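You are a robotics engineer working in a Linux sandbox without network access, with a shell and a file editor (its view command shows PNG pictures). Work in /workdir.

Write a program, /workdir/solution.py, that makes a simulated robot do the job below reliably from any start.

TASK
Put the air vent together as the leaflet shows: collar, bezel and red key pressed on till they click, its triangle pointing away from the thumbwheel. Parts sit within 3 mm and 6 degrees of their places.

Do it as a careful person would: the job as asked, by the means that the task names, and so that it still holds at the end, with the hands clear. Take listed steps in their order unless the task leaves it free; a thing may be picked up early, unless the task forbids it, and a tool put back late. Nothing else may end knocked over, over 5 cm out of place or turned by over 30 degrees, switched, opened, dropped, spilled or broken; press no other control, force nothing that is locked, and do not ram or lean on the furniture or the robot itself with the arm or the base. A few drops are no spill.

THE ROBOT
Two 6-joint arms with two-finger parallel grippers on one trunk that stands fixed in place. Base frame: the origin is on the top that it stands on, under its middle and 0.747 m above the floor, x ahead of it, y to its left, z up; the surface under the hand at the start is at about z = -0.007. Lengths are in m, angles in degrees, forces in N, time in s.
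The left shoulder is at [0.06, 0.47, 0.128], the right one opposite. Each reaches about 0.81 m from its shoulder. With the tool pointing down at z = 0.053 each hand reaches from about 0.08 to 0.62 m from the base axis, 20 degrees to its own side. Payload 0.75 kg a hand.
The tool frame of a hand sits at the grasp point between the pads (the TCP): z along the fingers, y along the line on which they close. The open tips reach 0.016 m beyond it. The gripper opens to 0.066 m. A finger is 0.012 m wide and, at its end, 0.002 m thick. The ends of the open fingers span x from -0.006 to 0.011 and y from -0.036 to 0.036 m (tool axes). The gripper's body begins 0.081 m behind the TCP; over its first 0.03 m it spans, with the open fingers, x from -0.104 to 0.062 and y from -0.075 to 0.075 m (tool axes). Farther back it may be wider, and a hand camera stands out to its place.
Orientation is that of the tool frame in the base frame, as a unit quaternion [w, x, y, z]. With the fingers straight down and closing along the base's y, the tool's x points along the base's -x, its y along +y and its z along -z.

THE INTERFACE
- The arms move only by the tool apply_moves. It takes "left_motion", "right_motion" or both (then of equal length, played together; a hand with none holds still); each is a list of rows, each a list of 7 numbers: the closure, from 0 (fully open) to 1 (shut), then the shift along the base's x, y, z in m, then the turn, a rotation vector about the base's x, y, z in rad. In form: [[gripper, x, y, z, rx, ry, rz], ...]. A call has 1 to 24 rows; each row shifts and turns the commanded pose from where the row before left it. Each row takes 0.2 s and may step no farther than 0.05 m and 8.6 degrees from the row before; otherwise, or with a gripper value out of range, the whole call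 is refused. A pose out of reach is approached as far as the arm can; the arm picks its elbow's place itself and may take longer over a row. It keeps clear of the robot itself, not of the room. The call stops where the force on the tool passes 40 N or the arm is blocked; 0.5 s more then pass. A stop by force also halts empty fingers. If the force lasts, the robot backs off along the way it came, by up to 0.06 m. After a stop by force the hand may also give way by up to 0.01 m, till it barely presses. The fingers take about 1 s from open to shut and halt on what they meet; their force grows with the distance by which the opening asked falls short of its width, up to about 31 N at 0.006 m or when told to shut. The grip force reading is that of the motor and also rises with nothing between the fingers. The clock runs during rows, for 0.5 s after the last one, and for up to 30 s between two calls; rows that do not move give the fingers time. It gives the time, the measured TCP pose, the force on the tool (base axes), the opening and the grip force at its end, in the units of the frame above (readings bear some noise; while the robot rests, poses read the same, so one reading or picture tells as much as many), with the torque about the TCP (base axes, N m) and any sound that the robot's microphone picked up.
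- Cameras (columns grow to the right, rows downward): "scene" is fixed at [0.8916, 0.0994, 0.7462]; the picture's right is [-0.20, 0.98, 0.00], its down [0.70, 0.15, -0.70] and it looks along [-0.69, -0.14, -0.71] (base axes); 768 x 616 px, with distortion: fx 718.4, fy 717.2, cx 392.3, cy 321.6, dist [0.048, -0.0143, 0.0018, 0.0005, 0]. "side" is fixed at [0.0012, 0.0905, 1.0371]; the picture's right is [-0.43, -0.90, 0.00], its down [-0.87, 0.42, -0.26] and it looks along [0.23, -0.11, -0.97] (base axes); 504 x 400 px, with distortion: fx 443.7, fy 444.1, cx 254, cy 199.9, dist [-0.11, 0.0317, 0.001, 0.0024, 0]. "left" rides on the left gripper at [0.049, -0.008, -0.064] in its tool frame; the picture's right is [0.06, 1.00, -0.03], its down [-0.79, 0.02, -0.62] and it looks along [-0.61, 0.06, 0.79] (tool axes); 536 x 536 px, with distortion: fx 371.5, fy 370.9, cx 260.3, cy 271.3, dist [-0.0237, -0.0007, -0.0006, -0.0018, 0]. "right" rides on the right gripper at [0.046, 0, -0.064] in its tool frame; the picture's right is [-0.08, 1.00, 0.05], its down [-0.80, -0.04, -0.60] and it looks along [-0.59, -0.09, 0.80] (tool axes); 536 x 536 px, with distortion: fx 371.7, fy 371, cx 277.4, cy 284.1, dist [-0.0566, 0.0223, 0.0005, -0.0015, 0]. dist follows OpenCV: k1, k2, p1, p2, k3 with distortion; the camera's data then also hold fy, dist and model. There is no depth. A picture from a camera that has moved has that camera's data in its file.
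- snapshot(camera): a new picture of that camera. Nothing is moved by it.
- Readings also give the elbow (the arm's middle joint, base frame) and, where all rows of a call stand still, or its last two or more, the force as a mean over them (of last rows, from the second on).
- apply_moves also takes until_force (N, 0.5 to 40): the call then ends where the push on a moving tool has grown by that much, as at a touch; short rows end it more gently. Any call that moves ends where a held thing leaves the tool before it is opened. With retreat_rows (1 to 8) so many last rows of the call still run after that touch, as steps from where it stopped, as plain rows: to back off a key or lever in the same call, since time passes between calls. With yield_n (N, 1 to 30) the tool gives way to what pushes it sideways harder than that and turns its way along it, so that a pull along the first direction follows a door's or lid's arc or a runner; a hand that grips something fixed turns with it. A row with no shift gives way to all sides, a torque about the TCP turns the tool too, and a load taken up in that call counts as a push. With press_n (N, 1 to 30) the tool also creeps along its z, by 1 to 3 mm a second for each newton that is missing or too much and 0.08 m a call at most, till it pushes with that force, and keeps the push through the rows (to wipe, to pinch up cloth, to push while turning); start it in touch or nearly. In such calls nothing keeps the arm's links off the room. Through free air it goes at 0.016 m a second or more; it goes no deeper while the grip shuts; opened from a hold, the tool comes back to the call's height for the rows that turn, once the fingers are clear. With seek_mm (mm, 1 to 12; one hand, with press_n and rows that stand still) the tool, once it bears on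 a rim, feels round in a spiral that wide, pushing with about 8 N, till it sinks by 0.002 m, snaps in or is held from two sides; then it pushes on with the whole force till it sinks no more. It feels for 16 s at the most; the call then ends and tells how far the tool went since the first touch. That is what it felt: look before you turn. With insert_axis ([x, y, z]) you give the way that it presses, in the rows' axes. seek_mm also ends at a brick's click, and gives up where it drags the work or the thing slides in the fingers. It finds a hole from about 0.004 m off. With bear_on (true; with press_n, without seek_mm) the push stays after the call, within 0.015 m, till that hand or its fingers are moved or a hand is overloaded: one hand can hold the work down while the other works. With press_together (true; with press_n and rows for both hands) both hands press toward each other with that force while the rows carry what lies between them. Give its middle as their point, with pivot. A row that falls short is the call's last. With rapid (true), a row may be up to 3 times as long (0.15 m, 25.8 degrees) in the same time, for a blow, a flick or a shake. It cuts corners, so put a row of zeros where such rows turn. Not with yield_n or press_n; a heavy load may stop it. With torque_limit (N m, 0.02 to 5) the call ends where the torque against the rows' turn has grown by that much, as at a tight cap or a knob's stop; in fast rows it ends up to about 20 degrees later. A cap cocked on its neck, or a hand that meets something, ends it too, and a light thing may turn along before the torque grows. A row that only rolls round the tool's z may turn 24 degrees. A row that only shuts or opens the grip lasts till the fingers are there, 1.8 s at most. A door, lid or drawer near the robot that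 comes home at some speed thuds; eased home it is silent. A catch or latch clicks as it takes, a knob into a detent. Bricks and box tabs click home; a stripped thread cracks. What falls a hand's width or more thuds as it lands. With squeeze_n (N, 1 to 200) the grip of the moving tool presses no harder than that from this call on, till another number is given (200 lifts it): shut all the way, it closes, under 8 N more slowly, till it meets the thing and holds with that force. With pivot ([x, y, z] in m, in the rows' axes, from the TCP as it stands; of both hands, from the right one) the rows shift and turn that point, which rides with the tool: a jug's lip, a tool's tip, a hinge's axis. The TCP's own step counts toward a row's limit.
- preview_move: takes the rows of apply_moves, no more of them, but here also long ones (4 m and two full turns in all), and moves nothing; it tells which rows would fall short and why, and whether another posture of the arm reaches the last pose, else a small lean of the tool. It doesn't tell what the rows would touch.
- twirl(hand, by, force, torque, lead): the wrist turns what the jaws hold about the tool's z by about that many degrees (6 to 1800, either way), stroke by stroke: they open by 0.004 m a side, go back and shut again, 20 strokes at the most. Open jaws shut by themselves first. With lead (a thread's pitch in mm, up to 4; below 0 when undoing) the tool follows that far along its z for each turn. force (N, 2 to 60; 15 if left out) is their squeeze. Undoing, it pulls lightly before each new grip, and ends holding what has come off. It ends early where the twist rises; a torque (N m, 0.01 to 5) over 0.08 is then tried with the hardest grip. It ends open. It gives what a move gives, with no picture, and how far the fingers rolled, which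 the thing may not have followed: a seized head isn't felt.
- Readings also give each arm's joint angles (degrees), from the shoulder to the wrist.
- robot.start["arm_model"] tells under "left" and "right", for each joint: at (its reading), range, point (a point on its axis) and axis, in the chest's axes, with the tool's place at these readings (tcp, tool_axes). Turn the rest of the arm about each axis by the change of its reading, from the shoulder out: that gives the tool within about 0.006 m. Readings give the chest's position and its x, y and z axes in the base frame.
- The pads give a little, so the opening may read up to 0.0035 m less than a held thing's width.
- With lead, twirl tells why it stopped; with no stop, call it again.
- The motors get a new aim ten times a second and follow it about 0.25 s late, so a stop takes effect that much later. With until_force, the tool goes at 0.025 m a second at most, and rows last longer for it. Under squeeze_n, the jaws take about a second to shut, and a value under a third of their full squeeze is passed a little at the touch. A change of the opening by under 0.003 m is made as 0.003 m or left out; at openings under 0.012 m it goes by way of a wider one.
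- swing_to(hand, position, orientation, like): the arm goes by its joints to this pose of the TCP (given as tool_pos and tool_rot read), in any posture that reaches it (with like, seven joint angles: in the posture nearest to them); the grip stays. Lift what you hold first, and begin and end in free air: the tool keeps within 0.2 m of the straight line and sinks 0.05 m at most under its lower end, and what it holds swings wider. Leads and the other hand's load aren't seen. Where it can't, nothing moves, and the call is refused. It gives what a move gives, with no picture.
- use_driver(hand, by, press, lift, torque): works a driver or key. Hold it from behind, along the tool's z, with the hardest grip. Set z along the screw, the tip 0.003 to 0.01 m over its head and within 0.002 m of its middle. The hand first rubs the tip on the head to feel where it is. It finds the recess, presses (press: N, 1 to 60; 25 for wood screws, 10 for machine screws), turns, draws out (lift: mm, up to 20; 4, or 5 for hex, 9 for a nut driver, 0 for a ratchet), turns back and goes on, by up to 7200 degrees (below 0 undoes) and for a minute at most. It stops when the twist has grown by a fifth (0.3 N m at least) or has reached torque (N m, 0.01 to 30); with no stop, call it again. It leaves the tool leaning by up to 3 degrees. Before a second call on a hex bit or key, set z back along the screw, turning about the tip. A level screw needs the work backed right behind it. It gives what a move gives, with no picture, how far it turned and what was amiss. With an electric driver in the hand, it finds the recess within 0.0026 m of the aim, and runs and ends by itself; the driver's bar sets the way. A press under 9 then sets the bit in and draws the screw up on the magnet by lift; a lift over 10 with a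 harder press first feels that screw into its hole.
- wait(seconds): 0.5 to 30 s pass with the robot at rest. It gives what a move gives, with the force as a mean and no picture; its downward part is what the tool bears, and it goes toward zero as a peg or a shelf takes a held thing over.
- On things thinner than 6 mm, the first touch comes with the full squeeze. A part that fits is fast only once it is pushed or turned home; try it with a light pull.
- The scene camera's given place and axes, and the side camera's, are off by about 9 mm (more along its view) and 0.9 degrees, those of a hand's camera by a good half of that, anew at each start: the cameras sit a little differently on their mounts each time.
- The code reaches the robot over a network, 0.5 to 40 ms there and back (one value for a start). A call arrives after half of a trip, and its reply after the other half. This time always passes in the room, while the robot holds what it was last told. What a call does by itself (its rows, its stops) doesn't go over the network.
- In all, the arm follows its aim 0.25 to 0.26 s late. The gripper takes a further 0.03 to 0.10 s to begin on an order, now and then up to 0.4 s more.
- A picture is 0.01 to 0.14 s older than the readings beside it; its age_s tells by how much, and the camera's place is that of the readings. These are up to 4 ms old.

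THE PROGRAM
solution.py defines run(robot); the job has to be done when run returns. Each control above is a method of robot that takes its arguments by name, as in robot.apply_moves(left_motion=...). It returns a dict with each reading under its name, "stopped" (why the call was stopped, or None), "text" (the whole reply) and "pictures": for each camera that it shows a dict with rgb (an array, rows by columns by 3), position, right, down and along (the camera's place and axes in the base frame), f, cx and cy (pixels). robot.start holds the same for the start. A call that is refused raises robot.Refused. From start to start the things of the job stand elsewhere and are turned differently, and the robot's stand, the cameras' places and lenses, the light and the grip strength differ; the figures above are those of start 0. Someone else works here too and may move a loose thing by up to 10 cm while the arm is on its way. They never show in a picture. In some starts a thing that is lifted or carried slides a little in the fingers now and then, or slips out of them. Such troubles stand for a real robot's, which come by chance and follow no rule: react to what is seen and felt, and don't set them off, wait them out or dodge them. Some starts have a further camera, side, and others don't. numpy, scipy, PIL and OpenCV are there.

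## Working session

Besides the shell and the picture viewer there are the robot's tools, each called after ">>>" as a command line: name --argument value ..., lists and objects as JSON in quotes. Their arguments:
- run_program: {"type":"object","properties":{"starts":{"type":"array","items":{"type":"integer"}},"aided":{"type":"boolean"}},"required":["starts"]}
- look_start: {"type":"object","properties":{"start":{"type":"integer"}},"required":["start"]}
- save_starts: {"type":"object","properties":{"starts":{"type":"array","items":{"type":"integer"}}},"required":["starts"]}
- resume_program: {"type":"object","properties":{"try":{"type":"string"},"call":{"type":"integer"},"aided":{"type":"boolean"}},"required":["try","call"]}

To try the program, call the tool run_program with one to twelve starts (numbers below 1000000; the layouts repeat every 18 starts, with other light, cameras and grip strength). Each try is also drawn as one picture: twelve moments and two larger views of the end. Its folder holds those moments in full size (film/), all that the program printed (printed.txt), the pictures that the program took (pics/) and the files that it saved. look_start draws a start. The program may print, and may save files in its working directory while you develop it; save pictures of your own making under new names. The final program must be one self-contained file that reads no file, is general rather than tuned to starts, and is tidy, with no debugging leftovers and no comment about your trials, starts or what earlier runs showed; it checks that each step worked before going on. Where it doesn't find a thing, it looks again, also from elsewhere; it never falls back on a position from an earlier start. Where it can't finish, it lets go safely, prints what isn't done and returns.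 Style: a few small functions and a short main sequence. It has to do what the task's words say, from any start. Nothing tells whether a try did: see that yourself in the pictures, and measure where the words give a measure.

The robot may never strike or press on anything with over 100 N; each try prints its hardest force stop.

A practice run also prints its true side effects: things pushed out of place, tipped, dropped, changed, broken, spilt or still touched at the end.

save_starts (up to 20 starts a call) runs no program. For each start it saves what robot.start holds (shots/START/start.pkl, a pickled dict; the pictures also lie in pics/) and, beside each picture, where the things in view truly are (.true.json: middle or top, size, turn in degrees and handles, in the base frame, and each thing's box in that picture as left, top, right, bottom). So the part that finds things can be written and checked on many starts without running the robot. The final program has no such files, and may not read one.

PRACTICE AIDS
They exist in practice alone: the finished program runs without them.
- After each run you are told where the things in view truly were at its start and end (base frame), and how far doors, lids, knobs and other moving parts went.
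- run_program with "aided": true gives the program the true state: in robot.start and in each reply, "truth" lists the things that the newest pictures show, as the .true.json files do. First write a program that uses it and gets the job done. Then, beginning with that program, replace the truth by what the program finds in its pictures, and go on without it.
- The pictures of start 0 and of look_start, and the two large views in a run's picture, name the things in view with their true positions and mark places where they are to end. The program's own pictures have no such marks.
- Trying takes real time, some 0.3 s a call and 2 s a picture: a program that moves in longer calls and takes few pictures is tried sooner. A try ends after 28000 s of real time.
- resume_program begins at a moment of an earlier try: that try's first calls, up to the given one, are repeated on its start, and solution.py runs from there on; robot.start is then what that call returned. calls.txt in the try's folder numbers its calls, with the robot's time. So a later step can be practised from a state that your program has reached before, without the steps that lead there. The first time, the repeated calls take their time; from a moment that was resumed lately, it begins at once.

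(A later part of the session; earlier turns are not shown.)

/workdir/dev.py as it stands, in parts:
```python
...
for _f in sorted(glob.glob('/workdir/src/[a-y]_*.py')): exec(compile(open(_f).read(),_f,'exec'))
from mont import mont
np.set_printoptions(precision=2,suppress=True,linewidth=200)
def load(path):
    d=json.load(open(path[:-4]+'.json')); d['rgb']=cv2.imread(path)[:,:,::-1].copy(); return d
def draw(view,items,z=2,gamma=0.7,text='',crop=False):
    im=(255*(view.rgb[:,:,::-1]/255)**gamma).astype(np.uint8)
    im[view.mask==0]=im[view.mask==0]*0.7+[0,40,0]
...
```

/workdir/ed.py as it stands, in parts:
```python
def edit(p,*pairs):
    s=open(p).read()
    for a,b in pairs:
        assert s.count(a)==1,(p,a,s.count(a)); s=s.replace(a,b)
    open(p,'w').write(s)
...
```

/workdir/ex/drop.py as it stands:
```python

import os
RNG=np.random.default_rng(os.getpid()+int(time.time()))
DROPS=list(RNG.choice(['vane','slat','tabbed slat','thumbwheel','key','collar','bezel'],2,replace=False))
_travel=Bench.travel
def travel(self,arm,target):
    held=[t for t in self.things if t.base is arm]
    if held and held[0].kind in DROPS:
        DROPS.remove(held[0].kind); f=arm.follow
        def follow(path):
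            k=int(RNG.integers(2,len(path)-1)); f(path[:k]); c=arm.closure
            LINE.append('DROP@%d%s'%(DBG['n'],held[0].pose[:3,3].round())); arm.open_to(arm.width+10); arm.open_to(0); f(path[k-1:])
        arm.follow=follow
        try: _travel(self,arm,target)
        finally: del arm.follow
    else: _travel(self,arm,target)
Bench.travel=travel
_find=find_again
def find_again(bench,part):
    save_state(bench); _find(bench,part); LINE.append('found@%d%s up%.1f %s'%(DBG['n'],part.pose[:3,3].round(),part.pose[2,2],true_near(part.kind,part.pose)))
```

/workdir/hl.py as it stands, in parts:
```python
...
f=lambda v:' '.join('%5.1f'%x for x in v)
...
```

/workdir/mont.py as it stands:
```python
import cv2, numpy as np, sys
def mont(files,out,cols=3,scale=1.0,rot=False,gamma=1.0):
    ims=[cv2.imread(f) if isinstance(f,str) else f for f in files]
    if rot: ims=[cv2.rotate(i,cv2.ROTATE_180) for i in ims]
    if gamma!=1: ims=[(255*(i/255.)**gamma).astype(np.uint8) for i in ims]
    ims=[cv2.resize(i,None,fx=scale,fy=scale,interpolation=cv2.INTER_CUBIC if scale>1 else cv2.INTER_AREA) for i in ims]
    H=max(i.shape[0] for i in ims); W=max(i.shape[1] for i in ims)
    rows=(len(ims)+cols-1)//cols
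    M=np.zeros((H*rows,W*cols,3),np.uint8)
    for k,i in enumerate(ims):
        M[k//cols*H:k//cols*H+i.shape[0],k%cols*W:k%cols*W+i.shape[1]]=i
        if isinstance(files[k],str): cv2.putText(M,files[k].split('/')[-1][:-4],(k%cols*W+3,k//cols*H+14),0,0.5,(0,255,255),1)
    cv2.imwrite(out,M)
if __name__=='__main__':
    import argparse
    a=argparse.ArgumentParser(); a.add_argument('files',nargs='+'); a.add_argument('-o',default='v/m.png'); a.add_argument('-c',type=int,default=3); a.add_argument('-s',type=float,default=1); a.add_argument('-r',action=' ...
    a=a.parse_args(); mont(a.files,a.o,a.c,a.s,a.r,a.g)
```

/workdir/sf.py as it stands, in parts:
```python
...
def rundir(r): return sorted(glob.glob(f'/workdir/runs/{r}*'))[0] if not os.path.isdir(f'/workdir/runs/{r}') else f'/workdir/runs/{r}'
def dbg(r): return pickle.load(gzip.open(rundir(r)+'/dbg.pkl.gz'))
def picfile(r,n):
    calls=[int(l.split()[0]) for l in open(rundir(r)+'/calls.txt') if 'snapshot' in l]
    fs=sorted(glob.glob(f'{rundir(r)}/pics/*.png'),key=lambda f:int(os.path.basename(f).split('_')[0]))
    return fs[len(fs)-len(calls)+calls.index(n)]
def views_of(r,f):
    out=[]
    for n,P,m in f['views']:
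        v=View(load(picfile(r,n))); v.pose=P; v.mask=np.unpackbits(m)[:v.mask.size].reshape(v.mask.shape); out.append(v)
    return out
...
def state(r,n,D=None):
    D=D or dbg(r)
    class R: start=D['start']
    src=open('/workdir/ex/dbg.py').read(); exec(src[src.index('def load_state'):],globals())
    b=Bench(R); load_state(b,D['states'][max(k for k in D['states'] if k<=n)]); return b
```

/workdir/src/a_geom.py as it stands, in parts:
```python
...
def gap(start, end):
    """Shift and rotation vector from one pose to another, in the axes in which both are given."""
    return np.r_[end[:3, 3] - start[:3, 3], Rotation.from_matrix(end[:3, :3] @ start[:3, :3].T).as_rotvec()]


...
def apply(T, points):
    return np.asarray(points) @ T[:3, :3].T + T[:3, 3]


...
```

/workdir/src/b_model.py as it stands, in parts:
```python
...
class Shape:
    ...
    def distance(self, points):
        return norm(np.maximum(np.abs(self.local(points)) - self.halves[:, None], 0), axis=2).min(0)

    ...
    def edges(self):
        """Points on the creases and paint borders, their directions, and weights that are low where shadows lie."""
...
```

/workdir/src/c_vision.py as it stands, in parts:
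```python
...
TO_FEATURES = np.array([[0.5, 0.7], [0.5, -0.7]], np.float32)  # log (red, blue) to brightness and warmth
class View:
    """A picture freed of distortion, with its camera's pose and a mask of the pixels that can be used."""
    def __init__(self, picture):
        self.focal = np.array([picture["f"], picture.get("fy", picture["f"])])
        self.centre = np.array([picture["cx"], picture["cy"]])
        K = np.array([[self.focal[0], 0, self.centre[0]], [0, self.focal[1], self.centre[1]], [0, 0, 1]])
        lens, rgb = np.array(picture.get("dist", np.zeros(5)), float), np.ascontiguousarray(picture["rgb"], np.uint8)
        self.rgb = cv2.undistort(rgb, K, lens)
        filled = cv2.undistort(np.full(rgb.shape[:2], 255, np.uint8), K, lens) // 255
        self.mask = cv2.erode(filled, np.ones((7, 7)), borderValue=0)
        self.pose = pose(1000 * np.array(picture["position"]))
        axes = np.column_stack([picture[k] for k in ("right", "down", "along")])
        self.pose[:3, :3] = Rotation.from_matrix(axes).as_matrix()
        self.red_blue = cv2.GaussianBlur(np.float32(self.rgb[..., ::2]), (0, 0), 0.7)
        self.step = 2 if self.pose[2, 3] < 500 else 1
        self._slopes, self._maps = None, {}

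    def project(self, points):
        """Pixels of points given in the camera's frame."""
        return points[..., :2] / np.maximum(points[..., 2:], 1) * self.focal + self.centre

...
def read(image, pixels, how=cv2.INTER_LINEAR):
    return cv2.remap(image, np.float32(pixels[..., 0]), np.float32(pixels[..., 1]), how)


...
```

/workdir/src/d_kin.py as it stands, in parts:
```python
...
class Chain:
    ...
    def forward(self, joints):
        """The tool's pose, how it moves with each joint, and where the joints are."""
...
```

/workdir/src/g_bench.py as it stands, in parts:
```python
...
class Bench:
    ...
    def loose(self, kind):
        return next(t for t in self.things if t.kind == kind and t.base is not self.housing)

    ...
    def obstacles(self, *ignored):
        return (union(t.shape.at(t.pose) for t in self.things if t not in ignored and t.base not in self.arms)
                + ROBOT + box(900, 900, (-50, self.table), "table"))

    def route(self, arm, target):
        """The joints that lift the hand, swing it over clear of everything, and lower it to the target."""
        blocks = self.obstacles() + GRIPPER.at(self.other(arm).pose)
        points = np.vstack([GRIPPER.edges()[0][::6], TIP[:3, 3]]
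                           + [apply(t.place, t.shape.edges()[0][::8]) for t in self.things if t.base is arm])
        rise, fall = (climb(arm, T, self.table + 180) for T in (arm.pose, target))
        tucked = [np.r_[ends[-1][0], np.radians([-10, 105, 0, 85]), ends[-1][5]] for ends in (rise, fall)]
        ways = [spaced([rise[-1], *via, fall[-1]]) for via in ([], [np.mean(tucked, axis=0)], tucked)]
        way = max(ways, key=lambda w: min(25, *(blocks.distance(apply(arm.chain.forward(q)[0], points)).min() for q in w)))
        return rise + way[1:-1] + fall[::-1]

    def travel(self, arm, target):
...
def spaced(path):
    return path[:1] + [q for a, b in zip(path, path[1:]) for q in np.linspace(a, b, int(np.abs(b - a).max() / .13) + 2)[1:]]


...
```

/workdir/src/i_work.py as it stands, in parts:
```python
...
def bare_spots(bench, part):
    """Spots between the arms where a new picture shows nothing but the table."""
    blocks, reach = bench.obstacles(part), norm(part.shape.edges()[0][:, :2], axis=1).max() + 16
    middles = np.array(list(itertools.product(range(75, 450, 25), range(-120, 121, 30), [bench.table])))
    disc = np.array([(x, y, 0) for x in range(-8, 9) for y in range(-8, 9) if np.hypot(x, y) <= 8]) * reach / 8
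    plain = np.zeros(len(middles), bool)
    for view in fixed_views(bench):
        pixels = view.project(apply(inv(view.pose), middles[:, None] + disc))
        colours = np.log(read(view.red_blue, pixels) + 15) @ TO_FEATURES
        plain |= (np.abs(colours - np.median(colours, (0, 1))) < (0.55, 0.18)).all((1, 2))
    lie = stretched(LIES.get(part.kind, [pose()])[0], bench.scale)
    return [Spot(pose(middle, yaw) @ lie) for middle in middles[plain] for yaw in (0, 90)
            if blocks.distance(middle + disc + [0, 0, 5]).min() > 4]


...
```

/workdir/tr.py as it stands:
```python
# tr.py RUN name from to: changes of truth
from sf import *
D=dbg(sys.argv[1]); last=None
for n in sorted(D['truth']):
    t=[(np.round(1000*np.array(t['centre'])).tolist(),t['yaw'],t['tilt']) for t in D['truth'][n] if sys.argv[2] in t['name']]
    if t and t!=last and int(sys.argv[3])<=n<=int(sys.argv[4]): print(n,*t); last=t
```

```bash
cd /workdir && python3 hl.py 031_start339 652 735 thumb | cut -c1-150
```

```text
652 true ([77.0, -19.0, 102.0], 0, 34)
654 fit thumbwheel  76.6 -17.7 102.8  -4.2  -1.2  -0.2 0.56 moved   0.2  -0.5   0.2  -4.0  -0.9  -0.1 #158 
655 r  76.8 -18.5 108.1 |   0.7  -2.7   1.1  -0.4  -0.1  -0.0 | F -10 5 1 w11.3  
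656 r  75.7 -17.3 100.3 |   0.0  -2.7  -1.4  -0.6  -0.3  -0.1 | F -6 3 3 w11.3  
657 r  76.0 -15.3  99.4 |   0.3  -0.8  -0.9   0.1  -0.2   0.2 | F -6 2 2 w11.3  
658 r  75.8 -14.3 102.9 |   0.0   0.2   1.2   0.0  -0.4  -0.2 | F 5 -3 -4 w11.3  
659 r  76.6 -14.7  99.3 |   0.3  -0.3   0.8   0.3  -0.1  -0.0 | F -10 4 -0 w11.3  
660 r  77.0 -13.2  95.4 |   0.1   1.2   1.2   0.2  -0.0  -0.4 | F -9 5 -1 w11.3  
661 r  78.3 -13.8  90.5 |   0.8   0.7   0.5   0.1  -0.2  -0.1 | F -9 4 -1 w11.3  
662 r  77.7 -14.2  90.8 |   0.2   0.3   0.2   0.1   0.2  -0.1 | F 3 -2 0 w11.3  
663 r  77.9 -15.9  84.4 |   0.3  -1.5  -2.3  -0.2  -0.2   0.6 | F -0 -0 6 w11.3  
664 r  78.1 -15.1  80.2 |   0.6  -0.6  -2.5  -0.4  -0.5   0.2 | F 3 -1 2 w11.3  
665 r  76.9 -14.1  85.5 |  -0.6   0.5   2.8   0.2   0.5  -0.0 | F -7 5 -2 w11.3  
666 r  77.4 -15.1  81.1 |  -0.2  -0.6  -1.6  -0.4  -0.2  -0.1 | F 2 -1 1 w11.3  
667 r  80.1 -14.4  82.1 |   0.5   0.2   1.0   0.2   0.3   0.4 | F -12 5 0 w11.3  
668 r  79.1 -14.1  82.0 |   0.1   0.3   1.9   0.4   0.2   0.2 | F 8 -7 6 w11.3  
669 r  77.5 -14.3  77.3 |  -0.3   0.1  -0.8  -0.0  -0.1   0.2 | F 7 -4 2 w11.3  
670 r  76.5 -14.1  76.0 |  -0.3   0.4  -1.2  -0.0  -0.1   0.1 | F 8 -5 0 w11.3  
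671 r  76.6 -14.2  76.0 | rows 1 | F 5 -1 -1 w11.3  
672 true ([77.0, -15.0, 66.0], 0, 38)
674 fit thumbwheel  75.9 -15.7  71.0  -6.3  -0.3   0.3 0.41 moved  -0.8  -1.5   4.6  -6.3  -0.1   0.2 #161 misfit 4.9
675 r  77.3 -14.9  79.3 |   0.7  -0.6  -1.6  -0.2  -0.4  -0.2 | F -1 1 -8 w11.3  
676 r  76.4 -14.4  85.9 |  -0.2  -0.2  -0.1  -0.1  -0.4  -0.1 | F -1 1 -8 w11.3  
677 r  77.4 -15.1  90.6 |   0.8  -0.8  -0.4  -0.1  -0.4  -0.0 | F -1 1 -8 w11.3  
678 r  76.8 -14.9 106.5 | rows 7 | F -0 -0 6 w11.3  
679 true ([77.0, -15.0, 97.0], 0, 44)
681 fit thumbwheel  76.6 -14.0  97.0  -0.7  -2.3  -1.7 0.59 moved   0.6   1.8  -4.3  -0.6  -1.7  -1.3 #164 
682 r  76.3 -17.4 100.8 |   0.1  -1.8  -0.7  -0.3  -0.6  -0.1 | F -10 4 -1 w11.3  
683 r  76.4 -16.9 100.4 |   0.2  -1.3  -0.4   0.1  -0.3   0.2 | F -11 4 -0 w11.3  
684 r  74.7 -16.5 100.9 |  -1.6  -1.0   0.4   0.0   0.5  -0.1 | F 0 -1 0 w11.3  
685 r  75.7 -15.8 100.6 |  -0.6  -0.3  -0.3  -0.0   0.3  -0.1 | F 0 0 -0 w11.3  
686 r  76.5 -16.2  96.7 |   0.0  -0.5  -0.2   0.1  -0.4  -0.0 | F -10 3 -0 w11.3  
687 r  78.1 -16.3  92.9 |   0.9  -0.7  -0.3   0.0  -0.3   0.1 | F -10 3 -1 w11.3  
688 r  78.0 -15.8  89.7 |  -0.0  -0.3   0.0  -0.1  -0.0  -0.2 | F -9 4 -2 w11.3  
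689 r  79.5 -16.2  82.8 |   1.5  -0.5  -3.3  -0.2  -0.3  -0.4 | F -1 -0 3 w11.3  
690 r  77.9 -15.7  83.2 |  -0.1  -0.1   0.3  -0.0  -0.1  -0.0 | F -4 1 -2 w11.3  
691 r  80.8 -15.3  83.3 |   0.7   0.2   1.9   0.4   0.1   0.2 | F -9 3 1 w11.3  
692 r  80.4 -14.8  83.0 |   0.3   0.7   1.6   0.3  -0.0   0.1 | F 9 -9 8 w11.3  
693 r  79.0 -14.8  81.8 |  -0.4   0.3   1.3  -0.1   0.3   0.0 | F 8 -6 6 w11.3  
694 r  77.5 -14.9  80.2 |  -0.9   0.4   1.9   0.3  -0.0   0.1 | F 9 -7 9 w11.3  
695 r  76.5 -15.0  78.9 |  -0.8   0.5   2.8   0.3   0.1   0.5 | F 9 -6 12 w11.3  
696 r  76.1 -15.2  78.4 |  -1.2   0.3   2.3   0.4   0.1   0.7 | F -1 -4 20 w11.6  
697 r  76.9 -16.2  77.0 | rows 1 | F 5 -0 -3 w11.6  
698 true ([78.0, -17.0, 68.0], 1, 45)
700 fit thumbwheel  76.3 -16.9  71.3  -0.9   0.3   0.4 0.45 moved  -0.1  -1.7   3.7  -1.1   0.6  -0.1 #167 misfit 5.3
701 r  76.9 -18.1  80.9 |   0.0  -2.0  -1.2  -0.1  -0.4  -0.3 | F -0 2 -7 w11.3  
702 r  76.9 -17.9  86.6 |   0.1  -1.8  -0.4   0.0  -0.3   0.0 | F -0 0 -7 w11.3  
703 r  75.6 -17.9  92.5 |  -1.2  -1.7   0.4   0.0  -0.3   0.1 | F -2 1 -7 w11.3  
704 r  75.7 -16.4 107.3 | rows 7 | F -2 -1 5 w11.3  
705 true ([77.0, -16.0, 98.0], 1, 46)
707 fit thumbwheel  76.1 -14.4  97.3   3.6  -3.9  -1.3 0.59 moved   0.8   2.6  -4.2   3.9  -3.3  -1.6 #170 
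708 r  76.2 -17.4 101.6 |   0.1  -1.5  -0.6  -0.0  -0.7  -0.0 | F -10 4 -0 w11.3  
709 r  76.0 -17.3 101.3 |  -0.1  -1.4  -0.2  -0.3  -0.1  -0.2 | F -10 5 -0 w11.3  
710 r  75.8 -16.4 101.6 |  -0.3  -0.5   0.3  -0.2   0.2  -0.2 | F 2 -1 -1 w11.3  
711 r  76.8 -17.2  97.8 |   0.3  -1.0  -0.0  -0.1  -0.4   0.1 | F -9 4 -0 w11.3  
712 r  77.7 -16.7  94.5 |   0.4  -0.7   0.5   0.0  -0.3  -0.2 | F -9 5 -1 w11.3  
713 r  78.2 -15.1  90.9 |   0.2   0.8   0.6   0.2  -0.3   0.0 | F -9 5 -0 w11.3  
714 r  78.3 -16.4  84.7 |   0.2  -0.9  -2.3  -0.1  -0.3   0.4 | F -2 -1 4 w11.3  
715 r  80.0 -15.9  81.4 |  -0.1   0.0  -0.6   0.1  -0.3   0.1 | F -5 2 4 w11.3  
716 r  79.0 -16.0  79.1 |   0.0  -0.1  -0.7  -0.3   0.2   0.0 | F 6 -3 -1 w11.3  
717 r  78.4 -16.3  78.1 |   0.3  -0.4  -0.7   0.0   0.4   0.3 | F 7 -3 -0 w11.3  
718 r  77.6 -14.8  76.9 |   0.4   1.1   0.2   0.1   0.6  -0.8 | F 7 -5 1 w11.3  
719 r  77.4 -14.8  76.7 |   0.3   1.1  -0.2  -0.3   0.3  -0.7 | F 10 -5 1 w11.3  
720 r  77.4 -14.9  76.6 |   0.2   1.0  -0.1  -0.3   0.3  -0.6 | F 2 -1 -3 w11.3  
721 r  77.8 -15.4  77.1 | rows 1 | F 5 -1 -3 w11.3  
722 true ([78.0, -17.0, 68.0], 2, 42)
724 fit thumbwheel  77.5 -14.3  66.3  -2.1  -0.8  -0.8 0.48 moved  -0.0  -0.2  -0.7  -1.9  -0.8   0.2 #173 misfit 1.2
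725 r  77.4 -17.2  77.0 | rows 2 | F 3 -1 -1 w19.4  
726 r  77.8 -18.5  81.8 |   0.4  -1.3  -0.1  -0.3  -0.5  -0.1 | F -1 1 -7 w19.4  
727 r  78.0 -18.4  86.6 |   0.6  -1.2  -0.4  -0.3  -0.5  -0.1 | F -0 1 -7 w19.4  
728 r  78.3 -18.5  91.4 |   0.9  -1.3  -0.5  -0.1  -0.6  -0.2 | F -2 1 -8 w19.4  
729 true ([78.0, -16.0, 66.0], 0, 45)
731 fit thumbwheel  71.3 -13.1  71.0  -0.1  -2.0  -0.1 0.47 moved  -4.4   1.4   4.9  -0.1  -2.0  -0.1 #177 misfit 5.4
732 l -87.3 -51.0 220.5 | rows 1 | F -10 1 -5 w65.9  
733 l -87.3 -51.0 220.4 | rows 2 | F -10 1 -5 w65.9  
734 l -87.3 -52.3 228.0 |   0.1  -1.4   2.5  -0.3   0.1  -0.1 | F -9 -0 -5 w65.9  
735 l -87.7 -52.0 231.8 |  -0.4  -1.0   1.3  -0.3   0.2   0.0 | F -8 0 -5 w65.9  
```

```bash
cd /workdir && python3 tr.py 031_start339 thumb 600 660; python3 hl.py 031_start339 632 652 thumb | cut -c1-150; grep -n snapshot runs/031_start335/calls.txt | awk '$1+0>935 && $1+0<1225' | head; cat > /tmp/b.py <<'E'
import sys; sys.path.insert(0,'/workdir')
from sf import *
r='031_start335'; D=dbg(r)
ns=[int(l.split()[0]) for l in open(rundir(r)+'/calls.txt') if 'snapshot' in l]
fs=[picfile(r,n) for n in ns if 941<n<1200]; print(fs)
mont([cv2.imread(f) for f in fs[:2]],'v/f.png',2)
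E
python3 /tmp/b.py
```

```text
600 ([378.0, 22.0, 12.0], 114.0, 34)
646 ([378.0, 23.0, 18.0], 114.0, 34)
647 ([377.0, 22.0, 19.0], 114.0, 33)
648 ([377.0, 22.0, 24.0], 114.0, 33)
649 ([377.0, 22.0, 30.0], 114.0, 33)
650 ([209.0, -145.0, 105.0], 101.0, 34)
655 ([208.0, -145.0, 101.0], 101.0, 35)
656 ([210.0, -144.0, 93.0], 101.0, 37)
657 ([212.0, -144.0, 93.0], 101.0, 38)
658 ([213.0, -143.0, 96.0], 101.0, 38)
659 ([212.0, -143.0, 92.0], 101.0, 38)
660 ([213.0, -143.0, 89.0], 101.0, 39)
632 true ([-55.0, 178.0, 9.0], 13, 34)
633 l -427.2 119.9 262.0 | rows 17 | F 2 2 -3 w65.9  
634 r -54.3 175.2 123.2 | rows 15 | F -10 8 4 w65.9  
635 fit thumbwheel -52.9 181.3   8.7  -0.2  -0.0 -166.0 0.86 moved   0.5   3.2   0.8  -0.0   0.0  -0.8 #154 
636 r -54.3 177.7  53.1 | rows 7 | F -3 2 3 w23.8  
637 fit thumbwheel -53.2 181.4   9.0  -0.1  -0.0 -165.9 0.84 moved  -0.3   0.1   0.4   0.0  -0.0   0.1 #155 
638 r -53.9 177.4  46.1 |   0.1  -1.5  -1.4  -0.1  -0.2   0.1 | F -2 1 4 w23.8  
639 r -53.5 177.4  38.9 |   0.1  -2.8  -3.0  -0.4  -0.8   0.1 | F 14 -13 -1 w23.8  
640 r -53.7 180.4  37.0 |  -0.4  -0.9   0.6   0.0  -0.1  -0.1 | F -7 5 2 w23.8  
641 r -53.7 180.6  32.7 |  -0.2  -0.0   0.4   0.1   0.1   0.1 | F -2 2 5 w23.8  
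642 r -53.5 181.0  27.2 |  -0.1   0.1  -0.5   0.2   0.1   0.0 | F -1 1 4 w23.8  
643 r -52.7 180.1  20.7 |   0.6  -1.0  -2.3  -0.2  -0.4   0.0 | F 8 -7 1 w23.8  
644 r -53.8 181.4  18.8 |  -0.6   0.1   0.5   0.1   0.0   0.0 | F -9 7 2 w23.8  
645 r -53.9 181.4  18.7 | rows 2 | F -6 4 2 w11.3  
646 r -54.5 182.0  24.4 |  -0.6   0.6   0.9  -0.0  -0.0   0.2 | F -0 -1 -6 w11.3  
647 r -54.0 181.0  26.1 |  -0.1  -0.4  -2.3  -0.2  -0.2   0.3 | F -11 9 -4 w11.3  
648 r -53.8 181.0  31.2 |   0.1  -0.5  -2.0  -0.4  -0.2   0.1 | F -2 1 -6 w11.3  
649 r -53.6 180.9  36.6 |   0.2  -0.5  -1.3  -0.3  -0.2   0.0 | F -5 4 -7 w11.3  
650 r  76.4 -17.0 112.4 | rows 18 | F -1 0 4 w11.3  
651 l -87.6 -50.8 220.0 | rows 17 | F -10 2 -4 w65.9  
652 true ([77.0, -19.0, 102.0], 0, 34)
938:938 954.1 s snapshot
939:939 954.1 s snapshot
940:940 954.2 s snapshot
959:959 967.8 s snapshot
960:960 967.9 s snapshot
1221:1221 1010.6 s snapshot
1223:1223 1013.4 s snapshot
['/workdir/runs/031_start335/pics/990_scene.png', '/workdir/runs/031_start335/pics/991_side.png']
```

View /workdir/v/f.png

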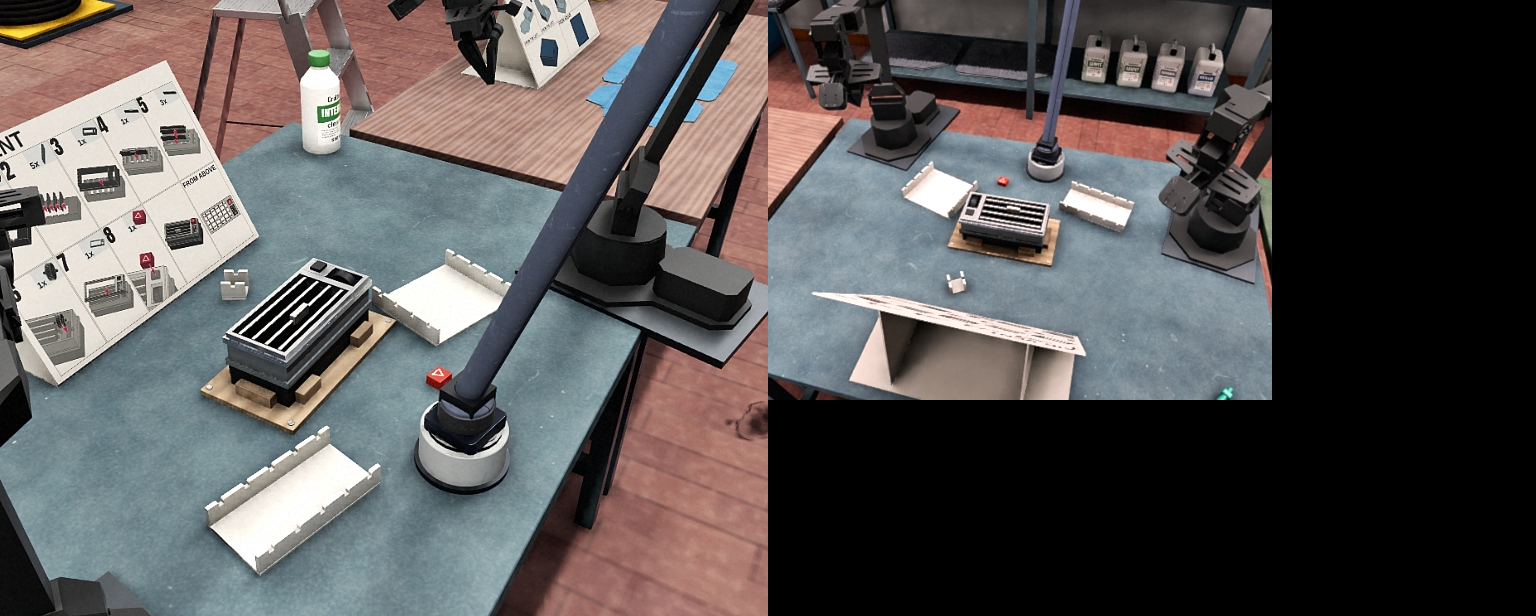

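```bash
cd /workdir && python3 tr.py 031_start339 thumb 0 600;  python3 tr.py 031_start335 "wheel stand" 0 2000; cat > /tmp/b.py <<'E'
import sys; sys.path.insert(0,'/workdir')
from sf import *
import dev
r='031_start335'; D=dbg(r); b=state(r,1225,D); print(sorted(D['states'])[-8:])
V=[]
for f in D['fits']:
    if 955<f['n']<965:
        v=views_of(r,f)[0]; print(f['fit'][1:],gap(f['guess'],f['fit'][0])); v.pose=f['guess']@inv(f['fit'][0])@v.pose; V.append(v)
part=b.loose('key'); reach=norm(part.shape.edges()[0][:, :2], axis=1).max() + 16
middles = np.array(list(itertools.product(range(75, 450, 25), range(-120, 121, 30), [b.table])))
disc = np.array([(x, y, 0) for x in range(-8, 9) for y in range(-8, 9) if np.hypot(x, y) <= 8]) * reach / 8
ims=[]
for view in V:
    pixels = view.project(apply(inv(view.pose), middles[:, None] + disc))
    colours = np.log(read(view.red_blue, pixels) + 15) @ TO_FEATURES
    d=np.abs(colours - np.median(colours, (0, 1))); ok=(d<(0.55,.18)).all((1,2)); i=norm(middles[:,:2]-[425,-60],axis=1).argmin(); print(ok.sum(),d[i].max(0), np.median(colours, (0, 1)))
    im=view.rgb[...,::-1].copy()
    for p in pixels[i]: im[int(p[1]),int(p[0])]=(0,0,255)
    for p in pixels[ok].mean(1): cv2.circle(im,tuple(np.int32(p)),2,(0,255,0),-1)
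    ims.append(im)
mont(ims,'v/f.png',2)
E
python3 /tmp/b.py
```

```text
1 ([378.0, 22.0, 12.0], 114.0, 34)
18 ([444.0, -43.0, 9.0], -49.0, 0)
1242 ([445.0, -45.0, 9.0], -49.0, 0)
1243 ([448.0, -45.0, 9.0], -52.0, 0)
1244 ([449.0, -46.0, 9.0], -54.0, 0)
1245 ([450.0, -48.0, 9.0], -54.0, 0)
1246 ([452.0, -49.0, 9.0], -58.0, 0)
1247 ([454.0, -49.0, 9.0], -61.0, 0)
1248 ([455.0, -49.0, 9.0], -61.0, 0)
1250 ([454.0, -50.0, 9.0], -61.0, 0)
1254 ([456.0, -51.0, 9.0], -59.0, 0)
1266 ([457.0, -51.0, 9.0], -59.0, 0)
1267 ([456.0, -47.0, 12.0], -59.0, 12)
1268 ([459.0, -53.0, 9.0], -55.0, 0)
1305 ([460.0, -52.0, 9.0], -55.0, 0)
1306 ([460.0, -52.0, 9.0], -55.0, 1)
1307 ([461.0, -52.0, 9.0], -55.0, 0)
[815, 905, 1218, 1258, 1268, 1297, 1344, 1357]
(np.float64(0.8848633285610276), np.float64(461.5)) [ 0.3  -0.28 -0.28 -0.   -0.   -0.  ]
(np.float64(0.8325687573945302), np.float64(442.0)) [ 0.1   0.05  0.28 -0.    0.    0.  ]
19 [1.42 0.12] [ 4.89 -0.05]
29 [0.53 0.12] [ 5.02 -0.01]
```

View /workdir/v/f.png

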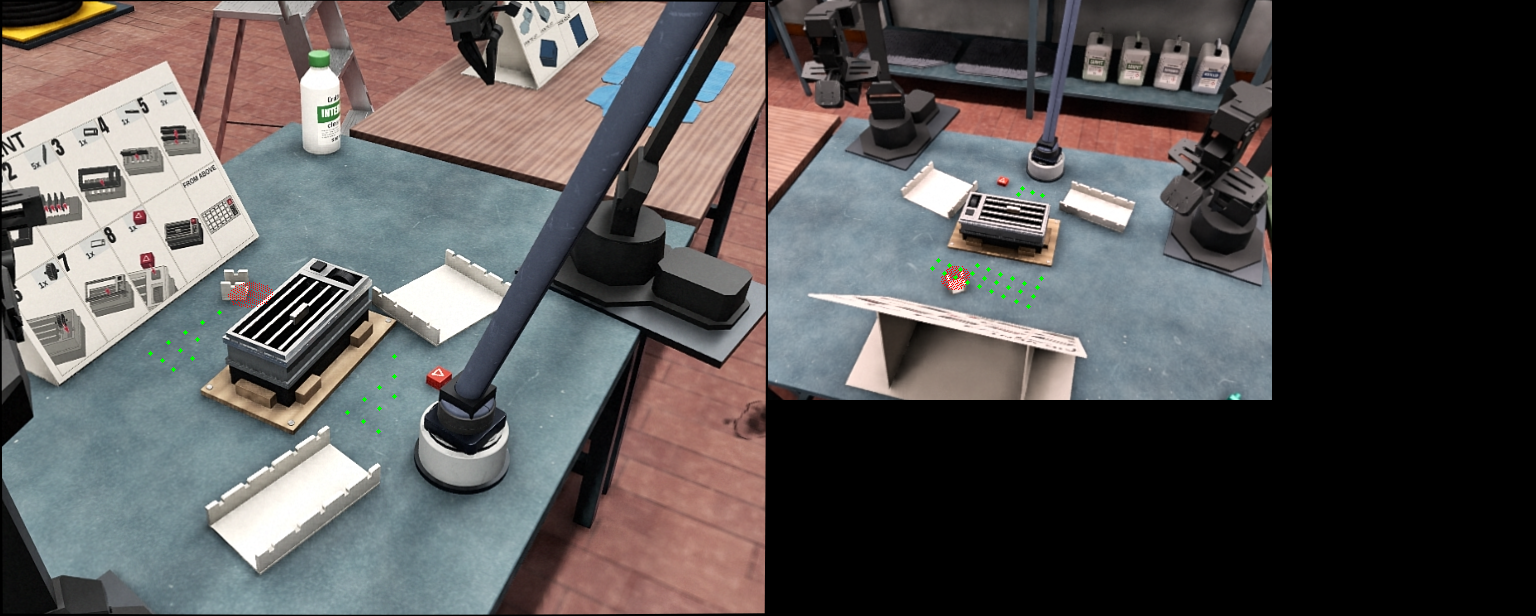

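```bash
cd /workdir && cat > t_bare.py <<'E'
from sf import *
disc = np.array([(x, y, 0) for x in range(-8, 9) for y in range(-8, 9) if np.hypot(x, y) <= 8]) * 32 / 8
for d in sorted(glob.glob('runs/0[23]*/dbg.pkl.gz')+glob.glob('runs/01[89]*/dbg.pkl.gz')):
    r=d.split('/')[1]; D=dbg(r)
    if not D['states']: continue
    n0=min(D['states']); b=state(r,n0,D); W=[t for n in D['truth'] for t in D['truth'][n] if t['name']=='wheel stand']
    if not W or n0>120: continue
    w=1000*np.array(W[0]['centre'][:2]); blocks=b.obstacles()
    middles = np.array(list(itertools.product(range(75, 450, 25), range(-120, 121, 30), [b.table])))
    free=np.array([blocks.distance(m+disc+[0,0,5]).min()>4 for m in middles]); dist=norm(middles[:,:2]-w,axis=1)
    for f in D['fits']:
        if f['n']==n0 and not f['kind']:
            v=views_of(r,f)[0]; v.pose=f['guess']@inv(f['fit'][0])@v.pose
            c = np.log(read(v.red_blue, v.project(apply(inv(v.pose), middles[:, None] + disc))) + 15) @ TO_FEATURES
            dv=np.abs(c-np.median(c,(0,1))).max(1); ok=(dv<(.55,.18)).all(1); p=np.ptp(c,axis=1); bad=dist<40; good=free&ok&(dist>80)
            print(r[-3:],v.mask.shape[0],'bad',bad.sum(),(dv[bad].min(0),p[bad].min(0)) if bad.any() else '','good',good.sum(),np.percentile(p[good,0],[50,90]) if good.any() else '')
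print(W[0],b.scale)
E
python3 t_bare.py | sed 's/array//g; s/, dtype=float32//g'
```

```text
300 616 bad 4 (([0.49, 0.23]), ([0.55, 0.27])) good 48 [0.19 0.35]
300 400 bad 4 (([0.45, 0.2 ]), ([0.82, 0.23])) good 50 [0.14 0.26]
303 616 bad 8 (([0.37, 0.19]), ([0.68, 0.24])) good 28 [0.19 0.39]
303 400 bad 8 (([0.35, 0.19]), ([0.61, 0.26])) good 29 [0.13 0.29]
310 616 bad 7 (([0.36, 0.28]), ([0.44, 0.34])) good 30 [0.24 0.56]
310 400 bad 7 (([0.34, 0.27]), ([0.38, 0.32])) good 29 [0.22 0.43]
312 616 bad 4 (([0.51, 0.2 ]), ([0.84, 0.29])) good 43 [0.14 0.2 ]
312 400 bad 4 (([0.47, 0.23]), ([0.9, 0.3])) good 40 [0.16 0.33]
313 616 bad 6 (([0.6 , 0.31]), ([0.85, 0.39])) good 28 [0.16 0.3 ]
313 400 bad 6 (([0.47, 0.32]), ([0.9 , 0.37])) good 36 [0.16 0.31]
314 616 bad 5 (([0.57, 0.27]), ([0.84, 0.34])) good 26 [0.21 0.27]
314 400 bad 5 (([0.61, 0.25]), ([0.84, 0.32])) good 25 [0.18 0.36]
315 616 bad 7 (([0.41, 0.18]), ([0.66, 0.27])) good 5 [0.26 0.3 ]
315 400 bad 7 (([0.76, 0.12]), ([0.85, 0.09])) good 0 
316 616 bad 7 (([0.6 , 0.27]), ([0.79, 0.3 ])) good 24 [0.2  0.53]
316 400 bad 7 (([0.34, 0.23]), ([0.63, 0.3 ])) good 0 
317 616 bad 2 (([0.56, 0.25]), ([0.98, 0.32])) good 24 [0.15 0.24]
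317 400 bad 2 (([0.4, 0.2]), ([0.67, 0.27])) good 24 [0.11 0.35]
318 616 bad 4 (([0.45, 0.29]), ([0.53, 0.36])) good 48 [0.17 0.3 ]
318 400 bad 4 (([0.41, 0.33]), ([0.75, 0.38])) good 49 [0.14 0.26]
319 616 bad 7 (([0.57, 0.23]), ([1.08, 0.34])) good 8 [0.25 0.56]
319 400 bad 7 (([0.55, 0.13]), ([0.75, 0.23])) good 10 [0.26 0.58]
320 616 bad 4 (([0.65, 0.27]), ([1.12, 0.32])) good 27 [0.21 0.51]
320 400 bad 4 (([0.57, 0.24]), ([0.97, 0.28])) good 27 [0.19 0.37]
321 616 bad 8 (([0.48, 0.31]), ([0.77, 0.35])) good 22 [0.19 0.39]
321 400 bad 8 (([0.5 , 0.34]), ([0.85, 0.38])) good 27 [0.2  0.42]
322 616 bad 2 (([0.51, 0.26]), ([0.93, 0.33])) good 42 [0.12 0.28]
322 400 bad 2 (([0.44, 0.26]), ([0.67, 0.34])) good 43 [0.14 0.26]
323 616 bad 6 (([0.69, 0.28]), ([1.04, 0.34])) good 46 [0.18 0.26]
323 400 bad 6 (([0.46, 0.23]), ([0.74, 0.25])) good 45 [0.17 0.32]
324 616 bad 4 (([1.75, 0.37]), ([2.38, 0.42])) good 33 [0.16 0.28]
324 400 bad 4 (([0.59, 0.28]), ([0.88, 0.29])) good 0 
325 616 bad 5 (([0.67, 0.2 ]), ([1.03, 0.27])) good 13 [0.2  0.39]
325 400 bad 5 (([0.59, 0.17]), ([1.12, 0.25])) good 13 [0.18 0.29]
326 616 bad 2 (([0.33, 0.27]), ([0.47, 0.33])) good 27 [0.18 0.37]
326 400 bad 2 (([0.42, 0.26]), ([0.72, 0.3 ])) good 30 [0.15 0.3 ]
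325 616 bad 5 (([0.68, 0.2 ]), ([1.05, 0.27])) good 13 [0.21 0.38]
325 400 bad 5 (([0.59, 0.15]), ([1.14, 0.24])) good 13 [0.18 0.28]
327 616 bad 6 (([0.41, 0.11]), ([0.63, 0.23])) good 27 [0.18 0.49]
327 400 bad 6 (([0.33, 0.14]), ([0.55, 0.22])) good 20 [0.17 0.24]
328 616 bad 7 (([0.44, 0.27]), ([0.52, 0.34])) good 33 [0.25 0.4 ]
328 400 bad 7 (([0.27, 0.26]), ([0.41, 0.32])) good 34 [0.21 0.54]
329 616 bad 7 (([0.56, 0.24]), ([0.76, 0.28])) good 29 [0.2  0.46]
329 400 bad 7 (([0.37, 0.2 ]), ([0.62, 0.23])) good 29 [0.24 0.41]
330 616 bad 4 (([0.67, 0.28]), ([1.14, 0.32])) good 43 [0.15 0.23]
330 400 bad 4 (([0.1 , 0.23]), ([0.1 , 0.02])) good 46 [0.12 0.21]
331 616 bad 6 (([0.44, 0.36]), ([0.65, 0.44])) good 23 [0.15 0.33]
331 400 bad 6 (([0.36, 0.19]), ([0.49, 0.29])) good 32 [0.15 0.28]
329 616 bad 7 (([0.57, 0.24]), ([0.75, 0.28])) good 28 [0.19 0.44]
329 400 bad 7 (([0.37, 0.2 ]), ([0.61, 0.23])) good 28 [0.2  0.41]
341 616 bad 6 (([0.62, 0.26]), ([0.95, 0.29])) good 43 [0.18 0.25]
341 400 bad 6 (([0.63, 0.27]), ([0.96, 0.3 ])) good 46 [0.16 0.29]
346 616 bad 7 (([0.35, 0.23]), ([0.52, 0.28])) good 34 [0.24 0.4 ]
346 400 bad 7 (([1.26, 0.22]), ([1.75, 0.25])) good 39 [0.19 0.4 ]
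347 616 bad 7 (([0.62, 0.26]), ([1.15, 0.3 ])) good 27 [0.21 0.44]
347 400 bad 7 (([0.44, 0.2 ]), ([0.55, 0.27])) good 28 [0.18 0.39]
359 616 bad 6 (([0.75, 0.27]), ([1.2 , 0.32])) good 38 [0.21 0.26]
359 400 bad 6 (([0.65, 0.21]), ([1.1 , 0.24])) good 36 [0.17 0.3 ]
377 616 bad 6 (([0.48, 0.24]), ([0.78, 0.28])) good 46 [0.17 0.26]
377 400 bad 6 (([0.53, 0.22]), ([0.88, 0.25])) good 50 [0.13 0.28]
325 616 bad 5 (([0.67, 0.2 ]), ([1.03, 0.27])) good 13 [0.2  0.39]
325 400 bad 5 (([0.59, 0.16]), ([1.12, 0.24])) good 13 [0.19 0.38]
329 616 bad 7 (([0.57, 0.24]), ([0.77, 0.28])) good 27 [0.2  0.44]
329 400 bad 7 (([0.37, 0.21]), ([0.62, 0.23])) good 27 [0.18 0.38]
330 616 bad 4 (([0.66, 0.28]), ([1.14, 0.32])) good 42 [0.15 0.21]
330 400 bad 4 (([0.09, 0.23]), ([0.1 , 0.02])) good 45 [0.12 0.22]
332 616 bad 5 (([0.45, 0.24]), ([0.68, 0.3 ])) good 29 [0.18 0.31]
332 400 bad 5 (([0.36, 0.21]), ([0.55, 0.25])) good 32 [0.15 0.27]
333 616 bad 7 (([0.38, 0.18]), ([0.5 , 0.25])) good 5 [0.34 0.36]
333 400 bad 7 (([0.55, 0.01]), ([0.69, 0.01])) good 0 
341 616 bad 6 (([0.65, 0.26]), ([0.98, 0.3 ])) good 43 [0.19 0.25]
341 400 bad 6 (([0.64, 0.27]), ([0.95, 0.3 ])) good 47 [0.16 0.31]
334 616 bad 7 (([0.52, 0.33]), ([0.87, 0.38])) good 28 [0.2  0.24]
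334 400 bad 7 (([0.38, 0.3 ]), ([0.73, 0.34])) good 26 [0.17 0.2 ]
342 616 bad 4 (([0.98, 0.26]), ([1.45, 0.3 ])) good 34 [0.15 0.31]
342 400 bad 4 (([0.97, 0.04]), ([0.95, 0.07])) good 12 [0.16 0.28]
344 616 bad 2 (([0.52, 0.33]), ([1.03, 0.38])) good 33 [0.18 0.33]
344 400 bad 2 (([0.64, 0.29]), ([1.07, 0.34])) good 35 [0.17 0.3 ]
345 616 bad 6 (([0.46, 0.22]), ([0.65, 0.26])) good 30 [0.2  0.43]
345 400 bad 6 (([0.45, 0.18]), ([0.76, 0.2 ])) good 34 [0.15 0.38]
395 616 bad 6 (([0.62, 0.22]), ([0.96, 0.24])) good 43 [0.17 0.28]
395 400 bad 6 (([0.51, 0.21]), ([0.82, 0.25])) good 41 [0.14 0.22]
335 616 bad 2 (([0.53, 0.16]), ([0.88, 0.21])) good 18 [0.19 0.29]
335 400 bad 2 (([0.51, 0.19]), ([0.78, 0.23])) good 25 [0.15 0.25]
336 616 bad 4 (([0.51, 0.19]), ([0.7 , 0.24])) good 45 [0.2  0.41]
336 400 bad 4 (([0.29, 0.19]), ([0.46, 0.24])) good 48 [0.16 0.35]
337 616 bad 7 (([0.67, 0.2 ]), ([1.26, 0.26])) good 12 [0.24 0.53]
337 400 bad 7 (([0.4 , 0.15]), ([0.62, 0.2 ])) good 19 [0.14 0.4 ]
338 616 bad 4 (([0.51, 0.28]), ([0.68, 0.37])) good 28 [0.19 0.35]
338 400 bad 4 (([0.61, 0.3 ]), ([0.98, 0.37])) good 26 [0.19 0.28]
339 616 bad 8 (([0.7 , 0.24]), ([0.97, 0.29])) good 26 [0.22 0.54]
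339 400 bad 8 (([0.63, 0.21]), ([0.89, 0.25])) good 24 [0.19 0.39]
340 616 bad 2 (([0.66, 0.25]), ([1.04, 0.32])) good 43 [0.16 0.31]
340 400 bad 2 (([0.29, 0.23]), ([0.53, 0.3 ])) good 44 [0.14 0.35]
343 616 bad 5 (([0.68, 0.26]), ([0.98, 0.41])) good 13 [0.2  0.33]
343 400 bad 5 (([0.45, 0.28]), ([0.79, 0.37])) good 0 
{'name': 'wheel stand', 'centre': [0.313, -0.073, 0.005], 'size': [0.035, 0.033, 0.029], 'yaw': -96.0, 'tilt': 0, 'foot_top_z': [-0.009, 0.019]} 1.0215124591314457
```

```bash
cd /workdir && python3 - <<'E'
from ed import edit
edit('src/i_work.py',
('''        plain |= (np.abs(colours - np.median(colours, (0, 1))) < (0.55, 0.18)).all((1, 2))
''','''        even = (np.ptp(colours, axis=1) < (0.5, 0.15)).all(1)
        plain |= even & (np.abs(colours - np.median(colours, (0, 1))) < (0.55, 0.18)).all((1, 2))
'''))
edit('src/c_vision.py',
('''        self.rgb = cv2.undistort(rgb, K, lens)
''',''),
('''np.float32(self.rgb[..., ::2])''','''np.float32(cv2.undistort(rgb, K, lens)[..., ::2])'''))
edit('src/g_bench.py',
('''        way = max(ways, key=lambda w: min(25, *(blocks.distance(apply(arm.chain.forward(q)[0], points)).min() for q in w)))
        return rise + way[1:-1] + fall[::-1]
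''','''        rooms = [min(25, *(blocks.distance(apply(arm.chain.forward(q)[0], points)).min() for q in way)) for way in ways]
        return rise + ways[np.argmax(rooms)][1:-1] + fall[::-1]
'''),
('''    return path[:1] + [q for a, b in zip(path, path[1:]) for q in np.linspace(a, b, int(np.abs(b - a).max() / .13) + 2)[1:]]
''','''    legs = [np.linspace(a, b, int(np.abs(b - a).max() / 0.13) + 2) for a, b in zip(path, path[1:])]
    return path[:1] + [joints for leg in legs for joints in leg[1:]]
'''))
edit('dev.py',("from mont import mont\n","""from mont import mont
_vi=View.__init__
def _init(s,p):
    _vi(s,p); s.rgb=cv2.undistort(np.ascontiguousarray(p['rgb']),np.array([[s.focal[0],0,s.centre[0]],[0,s.focal[1],s.centre[1]],[0,0,1]]),np.array(p.get('dist',np.zeros(5)),float))
View.__init__=_init
"""))
s=open('t_bare.py').read()
s=s.replace("            print(r[-3:]","            ok2=ok&(p<(.5,.15)).all(1); OUT.append((good.sum(),(good&ok2).sum(),(bad&ok).sum(),(bad&ok2).sum()))\n            if 0: print(r[-3:]").replace("disc =","OUT=[]\ndisc =",1).replace("print(W[0],b.scale)","O=np.array(OUT); print(O.sum(0),O[O[:,0]<15].tolist())")
open('t_bare.py','w').write(s)
E
python3 t_bare.py; ./mk.sh ex/dbg.py ex/full.py ex/drop.py; awk 'length>120' src/*.py
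```

```text
[2794 2616   21    0] [[5, 5, 0, 0], [0, 0, 0, 0], [0, 0, 0, 0], [8, 6, 0, 0], [10, 6, 2, 0], [0, 0, 0, 0], [13, 12, 0, 0], [13, 12, 0, 0], [13, 13, 0, 0], [13, 12, 0, 0], [13, 12, 0, 0], [13, 11, 0, 0], [5, 5, 1, 0], [0, 0, 1, 0], [12, 10, 0, 0], [12, 9, 0, 0], [13, 12, 0, 0], [0, 0, 0, 0]]
1509 solution.py
```

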